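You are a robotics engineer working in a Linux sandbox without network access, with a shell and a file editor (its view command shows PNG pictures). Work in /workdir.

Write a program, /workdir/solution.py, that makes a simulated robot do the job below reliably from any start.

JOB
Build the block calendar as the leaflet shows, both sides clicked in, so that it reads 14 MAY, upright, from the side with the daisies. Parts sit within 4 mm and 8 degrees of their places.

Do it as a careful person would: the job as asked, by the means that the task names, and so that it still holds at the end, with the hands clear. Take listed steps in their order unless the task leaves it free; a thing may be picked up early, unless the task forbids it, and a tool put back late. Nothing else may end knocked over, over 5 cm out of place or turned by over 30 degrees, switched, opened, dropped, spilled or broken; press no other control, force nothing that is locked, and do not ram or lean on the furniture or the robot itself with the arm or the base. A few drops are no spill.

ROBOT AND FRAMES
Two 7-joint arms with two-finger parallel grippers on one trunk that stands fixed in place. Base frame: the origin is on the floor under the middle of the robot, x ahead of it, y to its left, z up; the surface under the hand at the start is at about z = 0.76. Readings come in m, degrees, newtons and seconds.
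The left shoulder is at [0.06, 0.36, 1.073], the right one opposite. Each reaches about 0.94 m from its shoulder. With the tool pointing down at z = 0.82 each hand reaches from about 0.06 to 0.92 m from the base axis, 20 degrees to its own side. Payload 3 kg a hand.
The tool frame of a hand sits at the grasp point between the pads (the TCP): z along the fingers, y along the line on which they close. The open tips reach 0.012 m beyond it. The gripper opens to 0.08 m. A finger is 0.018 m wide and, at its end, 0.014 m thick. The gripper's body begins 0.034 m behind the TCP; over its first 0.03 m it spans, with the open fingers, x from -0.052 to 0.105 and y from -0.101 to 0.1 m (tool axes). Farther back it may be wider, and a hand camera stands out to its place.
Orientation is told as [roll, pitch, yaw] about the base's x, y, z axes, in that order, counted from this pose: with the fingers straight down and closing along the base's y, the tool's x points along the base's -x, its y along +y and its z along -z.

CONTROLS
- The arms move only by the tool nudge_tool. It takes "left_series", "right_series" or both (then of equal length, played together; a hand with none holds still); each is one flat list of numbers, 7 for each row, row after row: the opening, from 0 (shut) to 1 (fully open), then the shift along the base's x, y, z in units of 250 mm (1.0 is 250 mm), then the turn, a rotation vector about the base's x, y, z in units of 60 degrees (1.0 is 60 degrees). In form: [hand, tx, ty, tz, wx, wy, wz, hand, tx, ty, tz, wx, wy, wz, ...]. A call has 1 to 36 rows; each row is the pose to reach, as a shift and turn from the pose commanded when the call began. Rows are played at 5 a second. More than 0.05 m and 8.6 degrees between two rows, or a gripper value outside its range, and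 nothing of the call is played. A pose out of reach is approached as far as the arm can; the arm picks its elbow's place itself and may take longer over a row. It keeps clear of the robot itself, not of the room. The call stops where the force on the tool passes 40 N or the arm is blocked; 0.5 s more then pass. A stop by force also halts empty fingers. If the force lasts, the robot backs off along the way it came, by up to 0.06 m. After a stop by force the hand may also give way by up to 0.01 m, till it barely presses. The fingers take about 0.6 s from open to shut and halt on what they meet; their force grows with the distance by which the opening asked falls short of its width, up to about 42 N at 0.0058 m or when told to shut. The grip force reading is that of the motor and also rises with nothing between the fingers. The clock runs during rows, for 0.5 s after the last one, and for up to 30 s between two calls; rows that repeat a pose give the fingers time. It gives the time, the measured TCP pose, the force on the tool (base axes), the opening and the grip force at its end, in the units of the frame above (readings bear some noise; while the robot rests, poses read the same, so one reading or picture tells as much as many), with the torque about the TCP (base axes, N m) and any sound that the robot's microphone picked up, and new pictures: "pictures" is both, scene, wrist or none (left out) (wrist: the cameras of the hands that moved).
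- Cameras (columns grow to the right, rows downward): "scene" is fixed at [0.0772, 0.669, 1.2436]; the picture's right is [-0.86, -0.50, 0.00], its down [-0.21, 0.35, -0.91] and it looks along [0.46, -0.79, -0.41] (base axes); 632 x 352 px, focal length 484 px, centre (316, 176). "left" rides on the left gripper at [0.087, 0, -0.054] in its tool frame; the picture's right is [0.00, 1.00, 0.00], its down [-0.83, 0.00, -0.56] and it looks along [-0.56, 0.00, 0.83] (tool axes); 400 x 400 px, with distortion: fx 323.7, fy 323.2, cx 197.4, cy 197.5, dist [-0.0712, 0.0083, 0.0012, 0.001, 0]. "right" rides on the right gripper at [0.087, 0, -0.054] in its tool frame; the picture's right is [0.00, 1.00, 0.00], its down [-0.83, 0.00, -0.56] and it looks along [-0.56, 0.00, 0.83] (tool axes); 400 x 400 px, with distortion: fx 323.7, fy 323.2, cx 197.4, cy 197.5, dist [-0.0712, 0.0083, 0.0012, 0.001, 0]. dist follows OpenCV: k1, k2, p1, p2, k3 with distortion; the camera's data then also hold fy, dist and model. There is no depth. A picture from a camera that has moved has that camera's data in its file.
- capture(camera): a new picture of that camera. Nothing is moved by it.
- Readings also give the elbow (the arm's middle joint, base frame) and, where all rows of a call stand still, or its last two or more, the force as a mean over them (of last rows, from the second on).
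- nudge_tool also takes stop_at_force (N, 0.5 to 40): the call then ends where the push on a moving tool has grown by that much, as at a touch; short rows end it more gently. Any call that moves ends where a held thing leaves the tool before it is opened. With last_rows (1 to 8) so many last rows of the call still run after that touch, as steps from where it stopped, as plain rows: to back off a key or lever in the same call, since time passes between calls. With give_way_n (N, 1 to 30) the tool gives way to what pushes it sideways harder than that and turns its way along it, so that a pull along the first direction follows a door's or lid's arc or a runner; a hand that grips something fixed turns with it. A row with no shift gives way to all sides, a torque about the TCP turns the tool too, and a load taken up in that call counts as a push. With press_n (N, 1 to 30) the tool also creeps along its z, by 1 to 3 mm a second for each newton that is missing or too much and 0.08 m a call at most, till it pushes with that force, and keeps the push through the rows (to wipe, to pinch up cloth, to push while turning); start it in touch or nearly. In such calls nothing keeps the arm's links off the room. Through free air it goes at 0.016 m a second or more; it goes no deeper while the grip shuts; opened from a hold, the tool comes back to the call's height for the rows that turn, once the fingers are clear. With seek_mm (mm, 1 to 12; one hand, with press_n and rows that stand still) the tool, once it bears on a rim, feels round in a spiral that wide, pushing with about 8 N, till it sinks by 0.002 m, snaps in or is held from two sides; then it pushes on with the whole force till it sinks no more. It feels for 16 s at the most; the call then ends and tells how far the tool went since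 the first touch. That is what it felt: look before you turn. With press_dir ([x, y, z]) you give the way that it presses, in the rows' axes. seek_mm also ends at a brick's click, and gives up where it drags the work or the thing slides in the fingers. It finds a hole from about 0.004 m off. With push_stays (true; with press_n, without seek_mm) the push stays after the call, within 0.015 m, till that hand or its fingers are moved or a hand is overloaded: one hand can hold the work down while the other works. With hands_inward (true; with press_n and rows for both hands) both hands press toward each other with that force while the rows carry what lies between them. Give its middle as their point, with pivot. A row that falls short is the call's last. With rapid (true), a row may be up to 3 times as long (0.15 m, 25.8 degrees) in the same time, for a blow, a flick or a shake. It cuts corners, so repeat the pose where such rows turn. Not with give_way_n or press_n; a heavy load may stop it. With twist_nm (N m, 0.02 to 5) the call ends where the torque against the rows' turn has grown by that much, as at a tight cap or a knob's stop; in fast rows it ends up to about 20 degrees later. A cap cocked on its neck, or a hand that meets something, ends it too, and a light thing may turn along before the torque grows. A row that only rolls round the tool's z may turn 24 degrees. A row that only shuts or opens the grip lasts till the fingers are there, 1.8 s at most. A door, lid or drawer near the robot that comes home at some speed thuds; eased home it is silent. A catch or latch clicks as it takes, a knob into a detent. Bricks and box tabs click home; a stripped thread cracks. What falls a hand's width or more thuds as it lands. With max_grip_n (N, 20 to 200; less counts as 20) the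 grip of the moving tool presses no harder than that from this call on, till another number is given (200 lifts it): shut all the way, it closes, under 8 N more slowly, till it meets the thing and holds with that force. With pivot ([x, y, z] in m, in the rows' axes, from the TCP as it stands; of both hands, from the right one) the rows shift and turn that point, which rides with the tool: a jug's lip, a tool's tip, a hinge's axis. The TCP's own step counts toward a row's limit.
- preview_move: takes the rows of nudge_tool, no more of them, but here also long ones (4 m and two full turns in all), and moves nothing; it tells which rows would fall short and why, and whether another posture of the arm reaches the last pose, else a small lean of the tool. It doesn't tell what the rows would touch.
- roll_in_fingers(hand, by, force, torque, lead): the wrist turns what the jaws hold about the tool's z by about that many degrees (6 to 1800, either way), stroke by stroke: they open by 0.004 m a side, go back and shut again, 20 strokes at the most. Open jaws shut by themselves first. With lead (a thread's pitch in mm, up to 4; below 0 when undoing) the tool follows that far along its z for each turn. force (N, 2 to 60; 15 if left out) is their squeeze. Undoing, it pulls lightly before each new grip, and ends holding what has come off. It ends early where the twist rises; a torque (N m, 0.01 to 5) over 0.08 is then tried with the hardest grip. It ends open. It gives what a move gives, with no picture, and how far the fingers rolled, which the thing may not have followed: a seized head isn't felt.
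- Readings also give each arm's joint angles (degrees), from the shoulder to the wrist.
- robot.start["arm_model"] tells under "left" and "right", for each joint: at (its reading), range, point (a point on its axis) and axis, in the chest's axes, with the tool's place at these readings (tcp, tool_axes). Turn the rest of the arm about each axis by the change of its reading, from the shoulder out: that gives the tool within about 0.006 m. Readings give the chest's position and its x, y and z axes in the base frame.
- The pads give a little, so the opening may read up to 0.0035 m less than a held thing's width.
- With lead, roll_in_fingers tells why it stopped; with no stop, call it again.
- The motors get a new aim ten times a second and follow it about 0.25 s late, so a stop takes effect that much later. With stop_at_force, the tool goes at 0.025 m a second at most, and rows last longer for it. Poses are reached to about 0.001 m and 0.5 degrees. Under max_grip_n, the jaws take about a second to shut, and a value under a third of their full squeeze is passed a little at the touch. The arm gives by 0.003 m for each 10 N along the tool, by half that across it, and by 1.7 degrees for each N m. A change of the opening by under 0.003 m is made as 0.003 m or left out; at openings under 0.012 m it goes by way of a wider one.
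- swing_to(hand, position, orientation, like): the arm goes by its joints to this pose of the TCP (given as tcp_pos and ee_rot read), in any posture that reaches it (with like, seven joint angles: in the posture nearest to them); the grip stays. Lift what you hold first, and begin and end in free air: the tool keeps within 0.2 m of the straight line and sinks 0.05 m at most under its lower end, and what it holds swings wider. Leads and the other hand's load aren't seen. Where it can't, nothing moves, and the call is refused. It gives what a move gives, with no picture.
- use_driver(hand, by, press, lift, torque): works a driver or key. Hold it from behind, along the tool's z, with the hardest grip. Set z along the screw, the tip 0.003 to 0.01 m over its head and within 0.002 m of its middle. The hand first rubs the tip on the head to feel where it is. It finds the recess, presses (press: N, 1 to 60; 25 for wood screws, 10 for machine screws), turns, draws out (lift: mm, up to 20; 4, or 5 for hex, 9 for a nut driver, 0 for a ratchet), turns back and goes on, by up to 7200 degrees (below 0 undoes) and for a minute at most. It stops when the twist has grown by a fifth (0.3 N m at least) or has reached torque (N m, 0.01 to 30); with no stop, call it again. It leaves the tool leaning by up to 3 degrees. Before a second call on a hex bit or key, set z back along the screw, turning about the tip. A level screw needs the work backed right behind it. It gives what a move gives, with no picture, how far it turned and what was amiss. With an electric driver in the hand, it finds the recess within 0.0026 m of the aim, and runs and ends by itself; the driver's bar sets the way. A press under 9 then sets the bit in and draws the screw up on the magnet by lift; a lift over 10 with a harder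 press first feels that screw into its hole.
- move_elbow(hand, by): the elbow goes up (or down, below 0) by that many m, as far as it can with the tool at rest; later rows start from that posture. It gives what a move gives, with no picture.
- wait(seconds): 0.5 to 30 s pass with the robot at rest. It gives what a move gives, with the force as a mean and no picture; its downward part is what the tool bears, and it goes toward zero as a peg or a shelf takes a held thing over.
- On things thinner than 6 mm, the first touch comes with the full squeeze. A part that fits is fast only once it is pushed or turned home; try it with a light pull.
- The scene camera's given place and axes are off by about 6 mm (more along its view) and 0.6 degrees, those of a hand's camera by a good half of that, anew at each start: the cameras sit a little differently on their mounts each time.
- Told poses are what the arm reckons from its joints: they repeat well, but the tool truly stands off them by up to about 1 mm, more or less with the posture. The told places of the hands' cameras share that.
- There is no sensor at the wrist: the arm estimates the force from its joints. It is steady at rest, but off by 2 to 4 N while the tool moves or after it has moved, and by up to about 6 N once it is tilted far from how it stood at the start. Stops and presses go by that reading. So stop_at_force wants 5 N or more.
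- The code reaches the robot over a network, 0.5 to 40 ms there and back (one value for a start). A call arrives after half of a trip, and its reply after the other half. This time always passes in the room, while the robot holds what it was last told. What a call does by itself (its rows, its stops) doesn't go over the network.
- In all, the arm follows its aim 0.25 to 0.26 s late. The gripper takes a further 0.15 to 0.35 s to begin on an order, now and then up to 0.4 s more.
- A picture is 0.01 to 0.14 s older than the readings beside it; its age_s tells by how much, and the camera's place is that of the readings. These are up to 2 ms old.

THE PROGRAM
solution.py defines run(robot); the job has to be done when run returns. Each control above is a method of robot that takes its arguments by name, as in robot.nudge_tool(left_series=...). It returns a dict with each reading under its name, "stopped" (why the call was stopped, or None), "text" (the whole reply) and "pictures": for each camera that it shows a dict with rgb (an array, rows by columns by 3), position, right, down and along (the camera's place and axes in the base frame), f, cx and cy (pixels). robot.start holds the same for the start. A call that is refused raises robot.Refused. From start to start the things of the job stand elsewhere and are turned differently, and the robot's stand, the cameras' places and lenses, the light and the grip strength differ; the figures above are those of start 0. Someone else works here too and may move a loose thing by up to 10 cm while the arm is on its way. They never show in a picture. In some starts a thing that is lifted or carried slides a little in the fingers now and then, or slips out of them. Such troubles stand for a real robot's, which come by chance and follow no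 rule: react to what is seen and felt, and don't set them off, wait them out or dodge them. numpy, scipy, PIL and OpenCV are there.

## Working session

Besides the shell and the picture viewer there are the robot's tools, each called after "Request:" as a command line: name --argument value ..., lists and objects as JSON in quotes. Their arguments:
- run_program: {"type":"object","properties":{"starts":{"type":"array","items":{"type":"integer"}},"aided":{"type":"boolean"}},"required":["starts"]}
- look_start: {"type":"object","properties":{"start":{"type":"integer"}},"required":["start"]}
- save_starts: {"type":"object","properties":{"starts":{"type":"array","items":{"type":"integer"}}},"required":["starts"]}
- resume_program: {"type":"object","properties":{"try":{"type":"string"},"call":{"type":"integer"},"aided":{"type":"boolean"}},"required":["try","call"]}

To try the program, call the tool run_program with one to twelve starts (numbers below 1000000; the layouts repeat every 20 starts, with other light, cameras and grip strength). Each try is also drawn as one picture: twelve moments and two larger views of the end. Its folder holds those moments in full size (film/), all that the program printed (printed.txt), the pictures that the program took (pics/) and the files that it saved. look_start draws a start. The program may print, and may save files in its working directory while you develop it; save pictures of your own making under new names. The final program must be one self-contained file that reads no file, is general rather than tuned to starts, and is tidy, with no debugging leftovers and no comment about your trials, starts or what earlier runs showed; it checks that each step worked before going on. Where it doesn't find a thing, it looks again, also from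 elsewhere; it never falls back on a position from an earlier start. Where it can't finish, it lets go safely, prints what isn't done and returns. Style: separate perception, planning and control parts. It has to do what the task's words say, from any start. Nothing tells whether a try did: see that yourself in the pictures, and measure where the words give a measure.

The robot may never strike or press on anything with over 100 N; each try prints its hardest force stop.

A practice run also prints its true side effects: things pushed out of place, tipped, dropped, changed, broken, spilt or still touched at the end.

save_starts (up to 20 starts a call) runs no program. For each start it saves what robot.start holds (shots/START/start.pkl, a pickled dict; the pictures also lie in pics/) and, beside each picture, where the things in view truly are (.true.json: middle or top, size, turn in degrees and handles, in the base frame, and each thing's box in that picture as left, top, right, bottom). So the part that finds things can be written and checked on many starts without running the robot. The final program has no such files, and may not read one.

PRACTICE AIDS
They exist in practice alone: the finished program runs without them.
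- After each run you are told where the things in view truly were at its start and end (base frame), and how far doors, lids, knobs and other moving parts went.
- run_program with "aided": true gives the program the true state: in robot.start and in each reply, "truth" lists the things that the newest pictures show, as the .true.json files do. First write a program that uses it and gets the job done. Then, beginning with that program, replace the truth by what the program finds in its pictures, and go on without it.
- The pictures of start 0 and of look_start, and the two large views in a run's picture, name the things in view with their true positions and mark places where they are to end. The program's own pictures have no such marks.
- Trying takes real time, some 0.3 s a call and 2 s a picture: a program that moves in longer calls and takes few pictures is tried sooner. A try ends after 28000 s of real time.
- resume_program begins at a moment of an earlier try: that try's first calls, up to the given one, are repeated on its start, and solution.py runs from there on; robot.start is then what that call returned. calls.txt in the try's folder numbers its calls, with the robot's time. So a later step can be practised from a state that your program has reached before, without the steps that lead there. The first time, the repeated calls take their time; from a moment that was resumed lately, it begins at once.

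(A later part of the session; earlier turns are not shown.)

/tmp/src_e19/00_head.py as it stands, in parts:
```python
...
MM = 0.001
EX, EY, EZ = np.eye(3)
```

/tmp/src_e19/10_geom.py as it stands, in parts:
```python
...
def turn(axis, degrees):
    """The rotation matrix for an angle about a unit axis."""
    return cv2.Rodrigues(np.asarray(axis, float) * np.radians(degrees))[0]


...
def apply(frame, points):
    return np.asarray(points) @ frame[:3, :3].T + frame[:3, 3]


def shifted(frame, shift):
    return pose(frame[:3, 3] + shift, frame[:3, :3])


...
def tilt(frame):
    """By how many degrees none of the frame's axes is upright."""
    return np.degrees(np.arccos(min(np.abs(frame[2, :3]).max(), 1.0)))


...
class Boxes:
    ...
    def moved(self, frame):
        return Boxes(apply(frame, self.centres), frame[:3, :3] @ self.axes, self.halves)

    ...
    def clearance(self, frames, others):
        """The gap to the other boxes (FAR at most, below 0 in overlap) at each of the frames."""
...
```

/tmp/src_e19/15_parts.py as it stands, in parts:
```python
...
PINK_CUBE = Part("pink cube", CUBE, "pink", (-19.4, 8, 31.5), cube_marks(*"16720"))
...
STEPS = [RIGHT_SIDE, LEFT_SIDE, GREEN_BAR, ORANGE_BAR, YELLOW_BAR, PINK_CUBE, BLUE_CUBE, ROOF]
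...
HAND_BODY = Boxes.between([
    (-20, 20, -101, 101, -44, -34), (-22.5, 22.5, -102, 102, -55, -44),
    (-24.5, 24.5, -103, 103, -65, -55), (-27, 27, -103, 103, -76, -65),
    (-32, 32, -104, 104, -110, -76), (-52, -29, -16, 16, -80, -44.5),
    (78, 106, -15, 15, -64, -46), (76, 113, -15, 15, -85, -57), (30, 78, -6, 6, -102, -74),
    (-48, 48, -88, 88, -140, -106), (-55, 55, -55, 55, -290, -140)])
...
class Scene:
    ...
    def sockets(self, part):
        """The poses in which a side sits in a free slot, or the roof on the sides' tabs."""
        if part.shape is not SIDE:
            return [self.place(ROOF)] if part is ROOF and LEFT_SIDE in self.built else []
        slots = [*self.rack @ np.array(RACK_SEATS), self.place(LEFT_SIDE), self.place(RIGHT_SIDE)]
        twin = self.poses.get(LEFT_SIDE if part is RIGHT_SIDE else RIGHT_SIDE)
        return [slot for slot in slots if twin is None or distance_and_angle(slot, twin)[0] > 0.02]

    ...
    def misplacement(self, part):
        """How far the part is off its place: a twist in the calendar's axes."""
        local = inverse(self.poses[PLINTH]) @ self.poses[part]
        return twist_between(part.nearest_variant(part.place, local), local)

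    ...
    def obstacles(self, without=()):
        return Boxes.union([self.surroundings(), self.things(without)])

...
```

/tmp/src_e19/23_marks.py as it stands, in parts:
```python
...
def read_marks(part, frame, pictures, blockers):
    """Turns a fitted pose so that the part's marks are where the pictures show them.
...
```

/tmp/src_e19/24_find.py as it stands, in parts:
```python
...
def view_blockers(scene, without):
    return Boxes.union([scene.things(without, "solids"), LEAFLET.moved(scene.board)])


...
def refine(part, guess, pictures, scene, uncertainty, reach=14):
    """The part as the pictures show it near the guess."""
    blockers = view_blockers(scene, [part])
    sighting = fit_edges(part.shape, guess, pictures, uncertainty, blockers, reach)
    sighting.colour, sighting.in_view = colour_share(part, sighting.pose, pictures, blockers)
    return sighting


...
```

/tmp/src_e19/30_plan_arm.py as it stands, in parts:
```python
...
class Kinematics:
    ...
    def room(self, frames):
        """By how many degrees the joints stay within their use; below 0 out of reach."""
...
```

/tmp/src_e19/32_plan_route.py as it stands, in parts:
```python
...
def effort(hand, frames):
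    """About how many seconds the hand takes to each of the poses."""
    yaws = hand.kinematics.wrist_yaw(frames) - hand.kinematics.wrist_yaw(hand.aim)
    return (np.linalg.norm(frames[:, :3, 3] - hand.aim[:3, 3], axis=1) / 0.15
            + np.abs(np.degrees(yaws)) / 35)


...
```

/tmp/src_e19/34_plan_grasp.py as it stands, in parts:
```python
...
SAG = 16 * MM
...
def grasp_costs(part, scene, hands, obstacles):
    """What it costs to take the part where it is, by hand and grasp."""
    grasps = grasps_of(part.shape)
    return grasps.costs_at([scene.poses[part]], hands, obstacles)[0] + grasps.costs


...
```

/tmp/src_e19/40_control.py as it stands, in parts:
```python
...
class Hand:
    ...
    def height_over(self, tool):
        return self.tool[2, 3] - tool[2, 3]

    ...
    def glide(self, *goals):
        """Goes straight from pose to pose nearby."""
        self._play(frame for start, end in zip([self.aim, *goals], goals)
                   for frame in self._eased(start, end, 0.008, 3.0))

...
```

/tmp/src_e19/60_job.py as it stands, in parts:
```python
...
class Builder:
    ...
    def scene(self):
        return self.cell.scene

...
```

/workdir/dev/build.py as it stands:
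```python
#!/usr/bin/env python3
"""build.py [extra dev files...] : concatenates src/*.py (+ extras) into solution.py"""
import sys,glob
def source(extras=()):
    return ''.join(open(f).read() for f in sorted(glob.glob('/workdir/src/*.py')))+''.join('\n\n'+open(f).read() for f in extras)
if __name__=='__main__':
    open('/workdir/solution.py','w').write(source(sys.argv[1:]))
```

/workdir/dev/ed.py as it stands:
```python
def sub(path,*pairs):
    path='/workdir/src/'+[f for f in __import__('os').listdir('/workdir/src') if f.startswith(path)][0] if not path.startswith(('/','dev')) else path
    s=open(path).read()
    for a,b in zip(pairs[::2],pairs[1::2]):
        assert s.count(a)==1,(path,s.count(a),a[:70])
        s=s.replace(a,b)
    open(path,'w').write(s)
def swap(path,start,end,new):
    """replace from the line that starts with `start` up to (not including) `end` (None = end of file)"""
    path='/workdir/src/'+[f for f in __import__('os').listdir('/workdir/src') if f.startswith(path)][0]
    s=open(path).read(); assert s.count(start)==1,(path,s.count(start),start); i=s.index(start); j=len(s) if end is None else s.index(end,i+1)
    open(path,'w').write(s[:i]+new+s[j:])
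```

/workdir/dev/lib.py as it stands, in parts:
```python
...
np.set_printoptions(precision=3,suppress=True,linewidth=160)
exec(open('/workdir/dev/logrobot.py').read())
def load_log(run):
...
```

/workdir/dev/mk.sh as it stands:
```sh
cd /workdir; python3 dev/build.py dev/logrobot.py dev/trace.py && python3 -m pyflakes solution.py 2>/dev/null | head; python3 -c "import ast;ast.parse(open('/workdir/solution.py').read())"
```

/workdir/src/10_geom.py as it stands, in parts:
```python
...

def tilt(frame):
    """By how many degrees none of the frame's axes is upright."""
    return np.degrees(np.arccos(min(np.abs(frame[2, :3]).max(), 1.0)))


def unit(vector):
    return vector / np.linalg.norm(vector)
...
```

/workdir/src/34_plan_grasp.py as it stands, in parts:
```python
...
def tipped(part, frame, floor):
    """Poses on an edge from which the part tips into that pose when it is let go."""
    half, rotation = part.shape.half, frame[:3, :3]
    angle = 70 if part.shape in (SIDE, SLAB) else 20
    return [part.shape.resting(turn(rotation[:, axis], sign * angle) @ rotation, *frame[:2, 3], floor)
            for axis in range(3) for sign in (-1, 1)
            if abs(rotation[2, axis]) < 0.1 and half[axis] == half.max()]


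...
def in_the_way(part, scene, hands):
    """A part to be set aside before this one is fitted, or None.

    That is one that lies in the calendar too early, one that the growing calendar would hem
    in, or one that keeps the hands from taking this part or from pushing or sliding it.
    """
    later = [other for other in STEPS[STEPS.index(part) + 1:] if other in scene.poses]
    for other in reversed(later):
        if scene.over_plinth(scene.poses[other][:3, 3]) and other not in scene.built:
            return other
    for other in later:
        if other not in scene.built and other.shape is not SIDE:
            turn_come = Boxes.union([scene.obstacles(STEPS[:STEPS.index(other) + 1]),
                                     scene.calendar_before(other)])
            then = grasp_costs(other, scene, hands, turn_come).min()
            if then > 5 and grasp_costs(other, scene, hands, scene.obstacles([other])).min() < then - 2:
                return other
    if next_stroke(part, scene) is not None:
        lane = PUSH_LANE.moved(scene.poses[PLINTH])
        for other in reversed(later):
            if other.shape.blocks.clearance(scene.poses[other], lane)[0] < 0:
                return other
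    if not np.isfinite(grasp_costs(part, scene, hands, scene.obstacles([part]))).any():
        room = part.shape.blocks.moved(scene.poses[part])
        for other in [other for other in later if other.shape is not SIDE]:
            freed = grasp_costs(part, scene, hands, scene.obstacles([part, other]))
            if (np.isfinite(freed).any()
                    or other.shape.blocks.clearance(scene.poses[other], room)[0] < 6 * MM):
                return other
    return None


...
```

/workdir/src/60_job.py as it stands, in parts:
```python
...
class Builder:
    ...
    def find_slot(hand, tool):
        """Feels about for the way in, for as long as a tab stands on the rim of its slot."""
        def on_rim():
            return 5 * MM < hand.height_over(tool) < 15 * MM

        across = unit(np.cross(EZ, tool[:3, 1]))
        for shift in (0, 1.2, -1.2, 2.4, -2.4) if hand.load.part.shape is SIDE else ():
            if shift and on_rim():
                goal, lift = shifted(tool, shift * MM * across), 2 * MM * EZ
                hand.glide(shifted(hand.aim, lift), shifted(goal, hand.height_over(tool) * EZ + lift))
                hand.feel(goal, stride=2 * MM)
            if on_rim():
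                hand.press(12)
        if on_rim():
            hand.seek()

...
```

```bash
cd /workdir; cat src/22_mount.py src/23_marks.py src/24_find.py src/30_plan_arm.py src/32_plan_route.py | cut -c1-220
```

```text
class Mount:
    """How a hand's camera truly sits: a correction to the place that it is told to have."""

    def __init__(self):
        self.correction = np.eye(4)
        self.slack = 6 * MM

    def calibrate(self, pictures, scene, floor_doubt):
        """Makes pictures of the plinth from different sides agree. Returns its pose, or None."""
        plinth, blockers = scene.poses[PLINTH], scene.things(without=[PLINTH])
        doubts = spread((4, 4, 8), 0.6), spread((20, 20, floor_doubt / MM), (0.15, 0.15, 10))
        prior = np.diag(np.concatenate([np.diag(doubt) for doubt in doubts]) ** -2)
        level = BASE.resting(turn(EZ, heading(plinth[:, 0])), *plinth[:2, 3], scene.floor)
        for doubt, reach in ((spread(5, (1, 1, 2)), 24), (spread(1.5, 1), 8), (spread(1, 1), 6)):
            fits = [(picture, fit_edges(BASE, plinth, [picture], doubt, blockers, reach))
                    for picture in pictures]
            terms = [self._equations(picture, fit, plinth) for picture, fit in fits
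                     if fit.support > 0.5]
            if len(terms) < 4:
                break
            slopes, misfits = (np.array(field) for field in zip(*terms))
            drift = np.concatenate([twist_between(np.eye(4), self.correction),
                                    twist_between(level, plinth)])
            weights = np.ones(len(terms))
            for _ in range(5):
                change = np.linalg.solve(
                    np.einsum("n,nij,nik->jk", weights, slopes, slopes) + prior,
                    np.einsum("n,nij,ni->j", weights, slopes, misfits) - prior @ drift)
                left_over = np.linalg.norm(misfits - slopes @ change, axis=1)
                weights = 1 / (1 + (left_over / 4) ** 2)
            self.correction = self.correction @ twisted(np.eye(4), change[:6])
            plinth = twisted(plinth, change[6:])
        else:
            if (left_over < 5).sum() >= max(4, len(pictures) - 2):
                self.slack = 1.5 * MM
                return plinth
        self.correction = np.eye(4)
        return None

    @staticmethod
    def _equations(picture, fit, plinth):
        """How one sighting depends on the mount's and the plinth's errors, in its own sigmas."""
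        axes, eye = picture.camera[:3, :3], picture.camera[:3, 3]
        lever = np.cross(axes.T, plinth[:3, 3] - eye).T
        effect = np.block([[axes, lever], [np.zeros((3, 3)), axes]])
        scatter = np.linalg.inv(fit.information + np.eye(6)) + spread(0.25, 0.1) ** 2
        weight = np.linalg.inv(np.linalg.cholesky(scatter))
        return weight @ np.hstack([-effect, np.eye(6)]), weight @ twist_between(plinth, fit.pose)


DIGITS = """
....+++.... .....++.... ....+++.... ....+++.... ......+++.. ....+++.... .+++++++++.
..+#####... ...+###.... ..+#####+.. ..######+.. .....####.. ...#####+.. .#########.
..###+###.. ..#####.... .+##+++##+. .+##++###.. ....+####.. ..##+.+##.. .++++++###.
.+##...##.. .+#++##.... .+##...##+. .##+...##+. ....#####.. .+##...+... .......##..
.##+...##+. ....+##.... .......##+. .......##+. ...+#++##.. .##+....... ......+#+..
.##+...##+. ....+##.... ......+##+. ......###.. ...#+.+##.. .##++##+... ......##...
.##+...###. ....+##.... .....+###.. ....####... ..##..+##.. .########.. .....##+...
.##+...###. ....+##.... ....+###... ....####+.. .+#+..+##.. .###...##+. ....+##....
.##+...##+. ....+##.... ...+##+.... .......##+. .##...###.. .##+...###. ....##+....
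.##+...##+. ....+##.... ..+##+..... .......###. +#########+ .##+...+##. ....##.....
.+##...##.. ....+##.... .+##+...... .##+...###. +#########+ .+##...##+. ...+##.....
..##++###.. ..+.+##+... .####+++++. .####+###+. ......+##.. ..###+###.. ...###.....
..+#####... .#########. .#########. ..######+.. ......+##.. ...#####+.. ...###.....
....+++.... .+++++++++. .++++++++.. ....+++.... .......++.. ........... ...++......
"""
MONTHS = """
.....................+.......... ...+++..++...++.++...+..++++++.. .....++........+.......+....+...
....+##...##+...##+..##..+#+.... ...+##+.#+...##.##+..#+.##++++.. .....###.##...+#.##....##..+#+..
....+##+..##+..+###..+#+.##..... ....+#+.#+...##.###..#+.#+...... .....+##.##...##.##....+#++##...
....+###.+##+..+#+#+..####+..... .....#+.#+...##.###+.#+.##...... ......##.##...##.##.....####....
....+###+###+..##+##...###...... .....#+.#+...##.#++#+#+.#####+.. ......##.##...##.##......##+....
....+#+###+#+.+##+##...##+...... .....#+.#+...#+.#+.###+.##...... ......##.##...##.##......##.....
....+#+###+##.###+##+..##....... .+#++#+.##..+#+.#+..##+.##...... ...+++##.##+.+##.##+.....##.....
....+#++##+##+##...##..##+...... .+####..+####+..#+..+#+.######.. ...####+.+#####+.####++..##.....
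.....+..+..+++++...++..++....... ................................ ....+++....+++....+++++...+.....
"""


def glyphs(names, cell, drawing):
    """The drawn glyphs by name, each as its pixel's size and its picture, two pixels a cell."""
    columns = zip(*(line.split() for line in drawing.strip().splitlines()))
    inks = [np.float32([[".+#".index(sign) for sign in row] for row in rows]) for rows in columns]
    return {name: (cell / 2, cv2.resize(-ink, None, fx=2, fy=2)) for name, ink in zip(names, inks)}


GLYPHS = {**glyphs("0123467", 2 * MM, DIGITS), **glyphs(["MAY", "JUNE", "JULY"], 1 * MM, MONTHS)}


def mark_evidence(shape, frame, mark, picture, blockers):
    """Above 0 where the picture shows the mark on that face, below 0 where it shows another."""
    name, normal, up = mark
    pitch, glyph = GLYPHS[name]
    middle = normal * abs(shape.half @ normal)
    to_eye = apply(inverse(frame), picture.camera[:3, 3]) - middle
    sharpness = pitch * picture.lens[0, 0] * (to_eye @ normal) / (to_eye @ to_eye)
    if sharpness < 0.15:
        return 0.0
    sizes = np.add(glyph.shape, (4, round(4 * MM / pitch)))
    down, across = (np.arange(size) - (size - 1) / 2 for size in sizes)
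    points = apply(frame, middle + pitch * (across[:, None] * np.cross(up, normal)
                                            - down[:, None, None] * up))
    rows, columns = (np.round(np.linspace(3, size - 4, 6)).astype(int) for size in sizes)
    if picture.shows(points[np.ix_(rows, columns)].reshape(-1, 3), blockers).mean() < 0.85:
        return 0.0
    patch = sample(picture.rgb, picture.project(points)).sum(2)
    match = cv2.matchTemplate(patch, glyph, cv2.TM_CCOEFF_NORMED).max()
    return min(sharpness / 0.6, 1.0) * (max(match, 0.0) ** 2 - 0.4)


def read_marks(part, frame, pictures, blockers):
    """Turns a fitted pose so that the part's marks are where the pictures show them.

    Returns that pose and its lead over the next best way to turn it.
    """
    options = [frame @ same for same in part.shape.symmetries]
    scores = np.array([sum(mark_evidence(part.shape, option, mark, picture, blockers)
                           for mark in part.marks for picture in pictures) for option in options])
    second, best = np.argsort(scores)[-2:]
    return options[best], scores[best] - max(scores[second], 0.0)


FAINT, SEEN, PLAIN, CLEAR, SHARP = 0.25, 0.5, 0.68, 0.75, 0.85
READ = {BAR: 0.2, CUBE: 0.35}


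def view_blockers(scene, without):
    return Boxes.union([scene.things(without, "solids"), LEAFLET.moved(scene.board)])


def best_of(sightings):
    return max(sightings, key=lambda sighting: sighting.rank, default=Sighting(None))


def refine(part, guess, pictures, scene, uncertainty, reach=14):
    """The part as the pictures show it near the guess."""
    blockers = view_blockers(scene, [part])
    sighting = fit_edges(part.shape, guess, pictures, uncertainty, blockers, reach)
    sighting.colour, sighting.in_view = colour_share(part, sighting.pose, pictures, blockers)
    return sighting


def track(part, guess, pictures, scene):
    """The part near the guess: at rest and level where that fits, else however it stands."""
    level = refine(part, scene.settled(part, guess), pictures, scene,
                   spread((3, 3, 0.4), (0.3, 0.3, 4)))
    level.pose = scene.between_sides(part, level.pose)
    if level.support > (PLAIN if scene.is_settled(part, guess) else SHARP):
        return level
    free = refine(part, guess, pictures, scene, spread(3, 6))
    distance, angle = distance_and_angle(level.pose, free.pose)
    doubt = 0.25 if distance < 3.5 * MM and angle < 5 else 0.12
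    return level if level.merit > free.merit - doubt else free


def facing_right(plinth, pictures, scene):
    """The plinth's pose or the opposite one, whichever has the rail where the pictures show it."""
    return max((plinth, about_face(plinth)), key=lambda guess: sum(
        refine(PLINTH, guess, [picture], scene, spread(5, (1, 1, 2)), 24).support
        for picture in pictures))


def built_up(scene):
    """What is built on the plinth, as boxes in its frame."""
    return Boxes.union(part.shape.solids.moved(part.place) for part in scene.built)


def track_calendar(guess, pictures, scene, doubt=(3, 2)):
    """The plinth near the guess, fitted together with the sides that are clicked in."""
    sides = [part for part in scene.built if part.shape is SIDE]
    whole = copy.copy(BASE)
    whole.edges = np.concatenate([apply(part.place, part.shape.edges) for part in [PLINTH] + sides])
    whole.solids = Boxes.union([BASE.solids, built_up(scene)])
    blockers, (shift, spin) = view_blockers(scene, [PLINTH] + scene.built), doubt
    sighting = fit_edges(whole, scene.settled(PLINTH, guess), pictures,
                         spread((shift, shift, 0.5), (0.2, 0.2, spin)), blockers, 6 * shift)
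    blockers = Boxes.union([blockers, built_up(scene).moved(sighting.pose)])
    sighting.colour = colour_share(PLINTH, sighting.pose, pictures, blockers)[0]
    sighting.in_view = sighting.length / 60
    return sighting


def search_calendar(picture, scene):
    """The best sighting of the calendar, wherever it stands in the picture."""
    guesses = level_candidates(PLINTH, scene.floor, picture, scene.on_board,
                               scene.things([PLINTH] + scene.built), built_up(scene))
    return best_of(track_calendar(guess, [picture], scene, (5, 4))
                   for guess in guesses + [scene.poses[PLINTH]])


def search_gift_box(pictures, scene):
    """The best sighting of the gift box on the table behind the board."""
    return best_of(refine(GIFT_BOX, guess, pictures, scene, spread((8, 8, 1), (0.2, 0.2, 4)), 24)
                   for picture in pictures for guess in level_candidates(
                       GIFT_BOX, scene.floor - BOARD_SIZE[2], picture,
                       lambda points: ~scene.on_board(points), scene.things()))


def track_load(part, guess, picture, scene):
    """The held part. Between the pads it is apt to slide down or to turn, and hardly else."""
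    across = picture.tool[:3, 1]
    lever = guess[:3, 3] - apply(picture.tool, 5 * MM * EZ)
    sink, swing = np.append(-EZ * MM, (0, 0, 0)), np.radians([*np.cross(across, lever), *across])
    lopsided = min(0.1 + abs(np.cross(lever, EZ) @ across) / (20 * MM), 1.0)
    play = spread((1.3, 0.6, 0.2), (0.4, 0.1, 0.4), picture.tool[:3, :3])
    near = refine(part, guess, [picture], scene,
                  np.column_stack([play, 0.6 * sink, lopsided * swing]), 18)
    if near.support > SHARP and distance_and_angle(guess, near.pose)[0] < 3.5 * MM:
        return near
    loose = np.column_stack([1.5 * play, 3 * sink, 5 * lopsided * swing])
    tries = [refine(part, twisted(guess, depth * sink + angle * swing), [picture], scene, loose, 28)
             for angle in (0, 12, -12) for depth in (0, 5, 10)]

    def credit(sighting):
        turned = distance_and_angle(guess, sighting.pose)[1] > 4 * lopsided + 1
        risen = sighting.pose[2, 3] > guess[2, 3] + 1.5 * MM
        return sighting.support + 0.08 * (int(sighting is near) - int(turned) - int(risen))

    return max(tries + [near], key=credit)


def sobered(picture, part, scene):
    """A copy in which the part's colour counts for less where it might be there without it.

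    That is on the fingers, the rack, the leaflet, things of a like colour and off the board.
    """
    alike = [part.colour] + [other for colour, other, _ in LOOKALIKES if colour == part.colour]
    unlike = [other for other in scene.poses if other is part or other.colour not in alike]
    decoys = Boxes.union([view_blockers(scene, unlike), picture.fingers]).grown(2 * MM)
    columns, rows = np.meshgrid(*(np.arange(1.5, size, 4) for size in picture.size))
    ends = picture.on_plane(np.column_stack([columns.ravel(), rows.ravel()]), scene.floor + 3 * MM)
    doubtful = decoys.hide(ends, picture.camera[:3, 3]) | ~scene.on_board(ends)
    limit = cv2.erode(np.float32(1 - 0.5 * doubtful.reshape(rows.shape)), np.ones((3, 3)))
    sober = copy.copy(picture)
    sober.edginess = picture.edginess
    sober.likeness = {part.colour: np.minimum(picture.likeness[part.colour],
                                              cv2.resize(limit, picture.size))}
    return sober


def suspicion(part, frame, picture, sober):
    """What speaks against a pose: its colour goes on past its outline, or would be there anyway."""
    covered, spilt, _ = rough_fits(part, frame[None], sober)
    return 0.25 * spilt[0] + 0.4 * (rough_fits(part, frame[None], picture)[0] - covered)[0]


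def find_patch(part, pictures, scene):
    """A rough pose at the largest patch of the part's colour that nothing else explains."""
    best, largest = None, 150 * MM ** 2
    for picture in pictures:
        mask = np.uint8(sobered(picture, part, scene).likeness[part.colour] > 0.6)
        _, _, stats, middles = cv2.connectedComponentsWithStats(
            cv2.morphologyEx(mask, cv2.MORPH_OPEN, np.ones((5, 5), np.uint8)))
        spots = picture.on_plane(middles[1:], scene.floor + 15 * MM)
        scales = picture.homogeneous(spots)[:, 2] / picture.lens[0, 0]
        for spot, area in zip(spots, stats[1:, cv2.CC_STAT_AREA] * scales ** 2):
            if area > largest and scene.untried(part, spot[None])[0]:
                best, largest = pose(spot, part.shape.stance), area
    return best


def search(part, pictures, scene, radius=np.inf):
    """The best sighting of the part resting within the radius of where it was last seen."""
    last = scene.poses.get(part, scene.last_seen.get(part))
    slack = max(picture.mount.slack for picture in pictures) / MM
    uncertainty = spread((2 + slack, 2 + slack, slack), (2, 2, 6))
    others = scene.things([part])
    sightings = [refine(part, socket, pictures, scene, uncertainty) for socket in scene.sockets(part)]

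    def strayed(points):
        return 0.0 if last is None else np.linalg.norm((points - last[:3, 3])[..., :2], axis=-1)

    def allowed(covers, points):
        return covers(points) & (strayed(points) < radius) & scene.untried(part, points)

    for picture in pictures:
        sober = sobered(picture, part, scene)
        same_hand = [other for other in pictures if other.mount is picture.mount]
        for floor, covers in scene.floors(part):
            odd = floor > scene.floor and (last is None or not scene.over_plinth(last[:3, 3]))
            for guess in level_candidates(part, floor, sober, functools.partial(allowed, covers),
                                          others):
                sighting = refine(part, guess, same_hand, scene, uncertainty)
                sighting.doubt = (suspicion(part, sighting.pose, picture, sober) + 0.12 * odd
                                  + 0.5 * max(strayed(guess[:3, 3]) - 0.12, 0))
                sightings.append(sighting)
    return best_of(sighting for sighting in sightings if sighting.merit > FAINT)


def search_tumbled(part, guess, pictures, scene):
    """The part about where the guess is, however it leans, from pictures of different sides."""
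    blockers = view_blockers(scene, [part])
    sober = [sobered(picture, part, scene) for picture in pictures]

    def judged(sighting):
        gaps = part.shape.solids.clearance(sighting.pose, blockers)[0]
        corners = apply(sighting.pose, part.shape.corners)
        propped = (gaps < 3 * MM or scene.is_settled(part, sighting.pose)
                   or 0 < scene.on_board(corners).mean() < 1)
        sighting.doubt = 0.25 * (gaps < -3 * MM or not propped) + 0.8 * np.mean(
            [suspicion(part, sighting.pose, *pair) for pair in zip(pictures, sober)])
        return sighting

    guesses = tumbled_candidates(part, guess[:3, 3], scene.floor - BOARD_SIZE[2], sober,
                                 Boxes.union([blockers, BOARD.blocks.moved(scene.board)]))
    if part.shape is SIDE:
        guesses += [frame @ pose(3 * MM * EZ, turn(EX, 180)) for frame in guesses]
    best = best_of(judged(refine(part, frame, pictures, scene, spread(3, 6)))
                   for frame in guesses + [guess] + scene.sockets(part))
    best, plain = (judged(track(part, frame, pictures, scene)) for frame in (best.pose, guess))
    return plain if plain.rank > best.rank - 0.08 else best


# ======================================================================================
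# Planning
# ======================================================================================

def wrapped(angle):
    """An angle in radians, brought within half a turn of zero."""
    return (angle + np.pi) % (2 * np.pi) - np.pi


def tool_yaw(frames):
    """How far each tool pose is turned about the vertical, in radians."""
    turned = frames[..., :3, :3] @ TOOL_DOWN
    return np.arctan2(turned[..., 1, 0] - turned[..., 0, 1], turned[..., 0, 0] + turned[..., 1, 1])


def lean_of(frames):
    """By how many degrees each tool pose is off pointing straight down."""
    return np.degrees(np.arccos(np.clip(-frames[..., 2, 2], -1, 1)))


def tool_pose(position, yaw, lean=0.0, sway=0.0):
    """A tool that points down at a yaw, then leans about its y and sways about its x."""
    return pose(position, turn(EZ, yaw) @ TOOL_DOWN @ turn(EY, lean) @ turn(EX, sway))


class Kinematics:
    """An arm's chain of joints. It tells what is in reach with the elbow about upright."""

    USED = np.radians([(-120, 120), (-70, 90), (-60, 60), (34, 167), (-100, 100), (-24, 165),
                       (-199, 109)])

    def __init__(self, model, chest):
        self.points = apply(chest, model["point"])
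        self.axes = np.array([chest[:3, :3] @ unit(np.array(axis)) for axis in model["axis"]])
        self.rest = np.radians(model["at"])
        axes = Rotation.from_matrix(np.array(model["tool_axes"]).T).as_matrix()
        self.tool = chest @ pose(model["tcp"], axes)
        self.shoulder = self.points[0]

    def _bearing(self, frames):
        way = frames[..., :3, 3] - self.shoulder
        return np.arctan2(way[..., 1], way[..., 0])

    def wrist_yaw(self, frames):
        """The tool's yaw, counted the way round that the last joint can turn."""
        middle = (tool_yaw(self.tool) + self._bearing(frames) - self._bearing(self.tool)
                  + np.sign(self.axes[6, 2]) * (self.USED[6].mean() - self.rest[6]))
        return middle + wrapped(tool_yaw(frames) - middle)

    def _forward(self, angles):
        """The tool's rotations, positions and Jacobians."""
        rotation = np.broadcast_to(np.eye(3), (len(angles), 3, 3))
        origin = np.zeros((len(angles), 3))
        axes, points = [], []
        for axis, point, angle in zip(self.axes, self.points, (angles - self.rest).T):
            axes.append(rotation @ axis)
            points.append(rotation @ point + origin)
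            skew = np.cross(np.eye(3), axis)
            rotation = rotation @ (np.eye(3) + np.multiply.outer(np.sin(angle), skew)
                                   + np.multiply.outer(1 - np.cos(angle), skew @ skew))
            origin = points[-1] - rotation @ point
        position = rotation @ self.tool[:3, 3] + origin
        axes, points = np.stack(axes, 1), np.stack(points, 1)
        jacobian = np.concatenate([np.cross(axes, position[:, None] - points), axes], 2)
        return rotation @ self.tool[:3, :3], position, jacobian.transpose(0, 2, 1)

    def solve(self, frames):
        """The joint angles for each pose, and whether they reach it."""
        swing = self._bearing(frames) - self._bearing(self.tool)
        angles = np.tile(np.radians([0.0, 30, 0, 90, 0, 60, 0]), (len(frames), 1))
        angles[:, 0] = self.rest[0] + self.rest[2] + np.sign(self.axes[0, 2]) * swing
        angles[:, 6] = self.rest[6] + np.sign(self.axes[6, 2]) * (
            self.wrist_yaw(frames) - tool_yaw(self.tool) - swing)
        for _ in range(9):
            rotation, position, jacobian = self._forward(angles)
            spin = np.cross(rotation, frames[:, :3, :3], axis=1).sum(2) / 2
            error = np.hstack([frames[:, :3, 3] - position, spin])
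            slopes = jacobian.transpose(0, 2, 1)
            step = (slopes @ np.linalg.solve(jacobian @ slopes + 1e-5 * np.eye(6),
                                             error[..., None]))[..., 0]
            angles += step / np.maximum(np.abs(step).max(1, keepdims=True) / 0.5, 1)
        return angles, np.abs(error).max(1) < 2 * MM

    def room(self, frames):
        """By how many degrees the joints stay within their use; below 0 out of reach."""
        frames = np.asarray(frames).reshape(-1, 4, 4)
        if not len(frames):
            return np.zeros(0)
        angles, reached = self.solve(frames)
        room = np.minimum(angles - self.USED[:, 0], self.USED[:, 1] - angles)
        return np.where(reached, np.degrees(room.min(1)), -90.0)

    def between(self, start, end, shares):
        """Poses on the straight way between two poses, turning as the wrist can."""
        ends = np.array([start, end])
        yaws = self.wrist_yaw(ends)
        spins = Rotation.from_rotvec(np.outer(yaws, EZ))
        tilts = (spins.inv() * Rotation.from_matrix(ends[:, :3, :3] @ TOOL_DOWN)).as_rotvec()
        mix = np.column_stack([1 - shares, shares])
        rotations = Rotation.from_rotvec(np.outer(mix @ yaws, EZ)) * Rotation.from_rotvec(
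            mix @ tilts)
        frames = np.tile(np.eye(4), (len(shares), 1, 1))
        frames[:, :3, :3] = rotations.as_matrix() @ TOOL_DOWN
        frames[:, :3, 3] = mix @ ends[:, :3, 3]
        return frames

    def steps(self, start, end, stride, angle):
        """How many steps of at most that stride and angle the way takes."""
        ends = np.array([start, end])
        yaw = np.degrees(np.abs(np.diff(self.wrist_yaw(ends))[0]))
        own = [turn(EZ, -np.degrees(tool_yaw(frame))) @ frame[:3, :3] for frame in ends]
        lean = distance_and_angle(pose(rotation=own[0]), pose(rotation=own[1]))[1]
        length = np.linalg.norm(end[:3, 3] - start[:3, 3])
        return max(1, int(np.ceil(max(length / stride, (yaw + lean) / angle))))

    def along(self, waypoints, stride=0.012, angle=6.0):
        """Closely spaced poses along the waypoints, without the first one."""
        legs = []
        for start, end in zip(waypoints, waypoints[1:]):
            count = self.steps(start, end, stride, angle)
            legs.append(self.between(start, end, np.arange(1, count + 1) / count))
        return np.concatenate(legs)


def plan_route(kinematics, start, goal, body, obstacles, margin):
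    """Waypoints that take the body (boxes in the tool's frame) clear of everything, or None."""
    ends = np.array([start, goal])
    tight = np.minimum(body.clearance(ends, obstacles), margin) - 1.5 * MM
    leeway = min(0.0, kinematics.room(ends).min()) - 4
    for height, retreat in route_options(ends[:, 2, 3].max()):
        bends = [] if height is None else [
            shifted(end, (-retreat, 0, height - end[2, 3])) for end in ends]
        waypoints = [start] + [bend for bend, end in zip(bends, ends)
                               if distance_and_angle(bend, end)[0] > 2 * MM] + [goal]
        frames = kinematics.along(waypoints)
        away = np.linalg.norm(frames[:, None, :3, 3] - ends[:, :3, 3], axis=2)
        wanted = np.minimum((tight + 0.15 * away).min(1), margin)
        if (kinematics.room(frames).min() > leeway
                and (body.clearance(frames, obstacles) >= wanted).all()):
            return waypoints
    return None


def route_options(height):
    """Straight on first; then ever higher, also drawn back toward the robot."""
    yield None, 0.0
    for rise in (0.0, 0.025, 0.05, 0.08, 0.12, 0.17, 0.23):
        for retreat in (0.0, 0.04, 0.1):
            if retreat < rise + 0.01:
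                yield height + rise, retreat


def viewpoints(hand, target, distances, obstacles, leans=(-15, 0, 15, 30), sways=(0,)):
    """All tool poses in reach and clear from which the hand's camera looks at the point.

    The point is seen above the picture's middle: clear of the fingers and what they hold.
    """
    frames, above = [], 0.35 if hand.load else 0.1
    for yaw, lean, sway, distance in itertools.product(range(0, 360, 15), leans, sways, distances):
        frame = tool_pose((0, 0, 0), yaw, lean, sway)
        aimed_at = apply(frame @ hand.camera_on_tool, (0, -above * distance, distance))
        frames.append(shifted(frame, target - aimed_at))
    frames = np.array(frames)
    frames = frames[hand.kinematics.room(frames) > 4]
    return frames[hand.body().clearance(frames, obstacles) > 22 * MM]


def aims_at(hand, target, distance):
    """Tells whether the hand's camera has the point well in its picture, within that distance."""
    x, y, z = apply(inverse(hand.aim @ hand.camera_on_tool), target)
    return 0.6 * distance < z < 1.1 * distance and abs(x) < 0.3 * z and abs(y + 0.1 * z) < 0.3 * z


def effort(hand, frames):
    """About how many seconds the hand takes to each of the poses."""
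    yaws = hand.kinematics.wrist_yaw(frames) - hand.kinematics.wrist_yaw(hand.aim)
    return (np.linalg.norm(frames[:, :3, 3] - hand.aim[:3, 3], axis=1) / 0.15
            + np.abs(np.degrees(yaws)) / 35)


def calibration_views(hand, target, obstacles, count=7):
    """Views of the point that differ as much as they can, in the order of the wrist's turn."""
    frames = viewpoints(hand, target, (0.16, 0.2), obstacles, (-15, 0, 25), (-20, 0, 20))
    if len(frames) < count:
        return []
    rotations = frames[:, :3, :3].reshape(-1, 9)
    chosen = [int(np.argmin(effort(hand, frames)))]
    while len(chosen) < count:
        apart = np.linalg.norm(rotations[:, None] - rotations[chosen], axis=2).min(1)
        chosen.append(int(np.argmax(apart)))
    views = frames[chosen][np.argsort(hand.kinematics.wrist_yaw(frames[chosen]))]
    return views if np.diff(effort(hand, views[[0, -1]])) > 0 else views[::-1]
```

```bash
cd /workdir; awk 'length>100{print FILENAME":"FNR": "$0}' src/*.py; python3 dev/build.py; cat > dev/unused.py <<'E'
import ast,collections,re
s=open('/workdir/solution.py').read(); t=ast.parse(s)
names=collections.Counter()
for n in ast.walk(t):
    if isinstance(n,ast.Name) and isinstance(n.ctx,ast.Load): names[n.id]+=1
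    if isinstance(n,ast.Attribute) and isinstance(n.ctx,ast.Load): names[n.attr]+=1
for n in ast.walk(t):
    if isinstance(n,(ast.FunctionDef,ast.ClassDef)) and not names[n.name] and not n.name.startswith('__'): print('unused def',n.name)
    if isinstance(n,ast.Attribute) and isinstance(n.ctx,ast.Store) and not names[n.attr]: print('unused attr',n.attr)
    if isinstance(n,ast.alias) and not names[(n.asname or n.name)]: print('unused import',n.name)
for n in t.body:
    if isinstance(n,ast.Assign):
        for x in ast.walk(n):
            if isinstance(x,ast.Name) and isinstance(x.ctx,ast.Store) and not names[x.id]: print('unused global',x.id)
import builtins
glob={x.id for n in t.body if isinstance(n,ast.Assign) for x in ast.walk(n) if isinstance(x,ast.Name)}|{n.name for n in t.body if isinstance(n,(ast.FunctionDef,ast.ClassDef))}|{a.name for n in ast.walk(t) if isinstance(n,(ast.Import,ast.ImportFrom)) for a in n.names}|set(dir(builtins))
def funcs(n):
    for c in n.body:
        if isinstance(c,ast.FunctionDef): yield c
        if isinstance(c,ast.ClassDef): yield from funcs(c)
for f in funcs(t):
    st={x.id for x in ast.walk(f) if isinstance(x,ast.Name) and isinstance(x.ctx,ast.Store)}|{a.arg for a in ast.walk(f) if isinstance(a,ast.arg)}|{x.name for x in ast.walk(f) if isinstance(x,(ast.FunctionDef,ast.ExceptHandler)) and x is not f}
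    ld={x.id for x in ast.walk(f) if isinstance(x,ast.Name) and isinstance(x.ctx,ast.Load)}
    for v in st-ld-{'_','self','cls',None}: print('unused local',f.name,v)
    for v in ld-st-glob: print('UNDEFINED',f.name,v)
E
python3 dev/unused.py
```

```text
src/15_parts.py:184:         height, blocks = apply(frame, part.shape.corners)[:, 2].max(), part.shape.blocks.moved(frame)
src/20_percept.py:355:         trials[:, :3, :3] = Rotation.from_rotvec(moves[1] * size / 2).as_matrix() @ frames[:, :3, :3]
src/24_find.py:148:     sightings = [refine(part, socket, pictures, scene, uncertainty) for socket in scene.sockets(part)]
src/34_plan_grasp.py:108:     return (hand.kinematics.room(tool)[0] > -4 and HAND_BODY.clearance(tool, obstacles)[0] > 1.5 * MM
src/34_plan_grasp.py:171:     return [part.shape.resting(turn(rotation[:, axis], sign * angle) @ rotation, *frame[:2, 3], floor)
src/34_plan_grasp.py:266:             if then > 5 and grasp_costs(other, scene, hands, scene.obstacles([other])).min() < then - 2:
src/34_plan_grasp.py:301:         trailing, back, front = (self.x, self.y) + corners @ turn(EZ, np.degrees(self.yaw))[:2, :2].T
src/40_control.py:42:         carried = [self.load.part.shape.blocks.moved(shifted(self.load.pose, -sag * self.aim[2, :3]))
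src/50_cell.py:56:             costs = effort(hand, frames) + 25 * hidden + (30 if earlier else 4) * (hand is not self.active)
src/50_cell.py:181:         """Looks for a lost part: first where it was, then all over, following ever fainter leads."""
src/50_cell.py:242:             frame, lead = read_marks(part, scene.poses[part], pictures, view_blockers(scene, [part]))
src/60_job.py:159:             shift = -0.3 * MM if part is PINK_CUBE else (scene.misplacement(PINK_CUBE)[0] - 1 * MM) / 2
src/60_job.py:227:                 hand.glide(shifted(hand.aim, lift), shifted(goal, hand.height_over(tool) * EZ + lift))
unused def tilt
unused def run
UNDEFINED look_at CLOSE_UP
```

```bash
cd /workdir; cat > /tmp/e20.py <<'E'
exec(open('/workdir/dev/ed.py').read())
sub('10','''def tilt(frame):
    """By how many degrees none of the frame's axes is upright."""
    return np.degrees(np.arccos(min(np.abs(frame[2, :3]).max(), 1.0)))


''','')
open('/workdir/dev/logrobot.py','a').write("def tilt(frame): return np.degrees(np.arccos(min(np.abs(frame[2, :3]).max(), 1.0)))\n")
sub('15','''        height, blocks = apply(frame, part.shape.corners)[:, 2].max(), part.shape.blocks.moved(frame)
''','''        height = apply(frame, part.shape.corners)[:, 2].max()
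        blocks = part.shape.blocks.moved(frame)
''')
sub('20','''        trials[:, :3, :3] = Rotation.from_rotvec(moves[1] * size / 2).as_matrix() @ frames[:, :3, :3]
''','''        spins = Rotation.from_rotvec(moves[1] * size / 2).as_matrix()
        trials[:, :3, :3] = spins @ frames[:, :3, :3]
''')
sub('24','''    sightings = [refine(part, socket, pictures, scene, uncertainty) for socket in scene.sockets(part)]
''','''    sightings = [refine(part, socket, pictures, scene, uncertainty)
                 for socket in scene.sockets(part)]
''')
sub('34','''    return (hand.kinematics.room(tool)[0] > -4 and HAND_BODY.clearance(tool, obstacles)[0] > 1.5 * MM
''','''    return (hand.kinematics.room(tool)[0] > -4
            and HAND_BODY.clearance(tool, obstacles)[0] > 1.5 * MM
''','''    half, rotation = part.shape.half, frame[:3, :3]
''','''    half, rotation, (x, y) = part.shape.half, frame[:3, :3], frame[:2, 3]
''','''@ rotation, *frame[:2, 3], floor)''','''@ rotation, x, y, floor)''',
'''            if then > 5 and grasp_costs(other, scene, hands, scene.obstacles([other])).min() < then - 2:
                return other
''','''            if then > 5 and cost_now(other) < then - 2:
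                return other
''','''    later = [other for other in STEPS[STEPS.index(part) + 1:] if other in scene.poses]
''','''    def cost_now(*without):
        return grasp_costs(without[0], scene, hands, scene.obstacles(without)).min()

    later = [other for other in STEPS[STEPS.index(part) + 1:] if other in scene.poses]
''','''    if not np.isfinite(grasp_costs(part, scene, hands, scene.obstacles([part]))).any():
''','''    if np.isinf(cost_now(part)):
''','''            freed = grasp_costs(part, scene, hands, scene.obstacles([part, other]))
            if (np.isfinite(freed).any()
''','''            if (np.isfinite(cost_now(part, other))
''','''        trailing, back, front = (self.x, self.y) + corners @ turn(EZ, np.degrees(self.yaw))[:2, :2].T
''','''        turned = corners @ turn(EZ, np.degrees(self.yaw))[:2, :2].T
        trailing, back, front = turned + (self.x, self.y)
''')
sub('34','''    def cost_now(*without):
        return grasp_costs(without[0], scene, hands, scene.obstacles(without)).min()
''','''    def cost_now(taken, *without):
        return grasp_costs(taken, scene, hands, scene.obstacles([taken, *without])).min()
''')
sub('40','''        carried = [self.load.part.shape.blocks.moved(shifted(self.load.pose, -sag * self.aim[2, :3]))
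                   for sag in (0, SAG)] if self.load else []
''','''        down = -self.aim[2, :3]
        carried = [self.load.part.shape.blocks.moved(shifted(self.load.pose, sag * down))
                   for sag in (0, SAG)] if self.load else []
''')
sub('50','''            costs = effort(hand, frames) + 25 * hidden + (30 if earlier else 4) * (hand is not self.active)
''','''            costs = effort(hand, frames) + 25 * hidden
            if hand is not self.active:
                costs += 30 if earlier else 4
''','''"""Looks for a lost part: first where it was, then all over, following ever fainter leads."""''','''"""Looks for a lost part: first where it was, then all over, on ever fainter leads."""''',
'''            frame, lead = read_marks(part, scene.poses[part], pictures, view_blockers(scene, [part]))
''','''            blockers = view_blockers(scene, [part])
            frame, lead = read_marks(part, scene.poses[part], pictures, blockers)
''')
sub('60','''            shift = -0.3 * MM if part is PINK_CUBE else (scene.misplacement(PINK_CUBE)[0] - 1 * MM) / 2
''','''            shift = (-0.3 * MM if part is PINK_CUBE
                     else (scene.misplacement(PINK_CUBE)[0] - 1 * MM) / 2)
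''','''                goal, lift = shifted(tool, shift * MM * across), 2 * MM * EZ
                hand.glide(shifted(hand.aim, lift), shifted(goal, hand.height_over(tool) * EZ + lift))
''','''                goal, raised = shifted(tool, shift * MM * across), shifted(hand.aim, 2 * MM * EZ)
                hand.glide(raised, shifted(goal, (raised - goal)[2, 3] * EZ))
''')
E
python3 /tmp/e20.py; awk 'length>100{print FILENAME":"FNR": "$0}' src/*.py; python3 dev/build.py; python3 dev/unused.py; cat dev/sum.py; sh dev/mk.sh
```

```text
unused def run
UNDEFINED look_at CLOSE_UP
"""sum.py GLOB: setbacks and the end state (from the truth of the last pictures)"""
import sys,glob,re,pickle,os,itertools,numpy as np
for run in sorted((r for r in glob.glob('/workdir/runs/'+sys.argv[1]) if os.path.exists(r+'/trace.txt')),key=os.path.getmtime):
    ev=[]
    for l in open(run+'/trace.txt'):
        n=int(re.match(r'\[(\d+)',l)[1])
        if 'CHAOS' in l: ev.append((n,'*'))
        elif '>>' in l and 'is in its' not in l and 'reads 14' not in l:
            t=l.split('>> ')[1].strip().replace('Trying again: ','').replace('the ','').replace(' slipped out of fingers',' slip').rstrip('.')
            ev.append((n,t))
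    txt=''
    for t,g in itertools.groupby(ev,key=lambda e:e[1]):
        g=list(g); txt+='*' if t=='*' else '%d %s%s; '%(g[0][0],t,' x%d'%len(g) if len(g)>1 else '')
    f=open(run+'/log.pkl','rb'); pickle.load(f); tr={}; last=0
    try:
        while True:
            name,n,k,rep=pickle.load(f); last=n
            if name=='capture' and isinstance(rep,dict):
                for t in rep.get('truth',[]): tr[t['name'] if 'side' not in t['name'] else (t['name'],n,t['centre'][1])]=(n,t)
    except EOFError: pass
    out=''
    if 'calendar plinth' in tr:
        n0,p=tr['calendar plinth']; yaw=p.get('turn',p.get('yaw_deg',p.get('yaw'))); a=np.radians(yaw); R=np.array([[np.cos(a),-np.sin(a),0],[np.sin(a),np.cos(a),0],[0,0,1]])
        for nm,pl in (('yellow month bar',(0,-4.3,8.25)),('pink date cube',(-19.4,8,33.5)),('blue date cube',(19.4,8,33.5)),('calendar roof',(0,8,62))):
            if nm in tr:
                n,t=tr[nm]; d=R.T@(np.array(t['centre'])-p['centre'])*1000-pl; y=t.get('turn',t.get('yaw_deg',t.get('yaw')))
                per=180 if 'roof' in nm else 360; dy=(y-yaw+per/2)%per-per/2
                out+=' %s %.1f/%.0f%s'%(nm.split()[0][:4],np.linalg.norm(d),dy,'' if n>last-8 else '(old)')
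    print(os.path.basename(run),last,'|',out,'|',txt)
```

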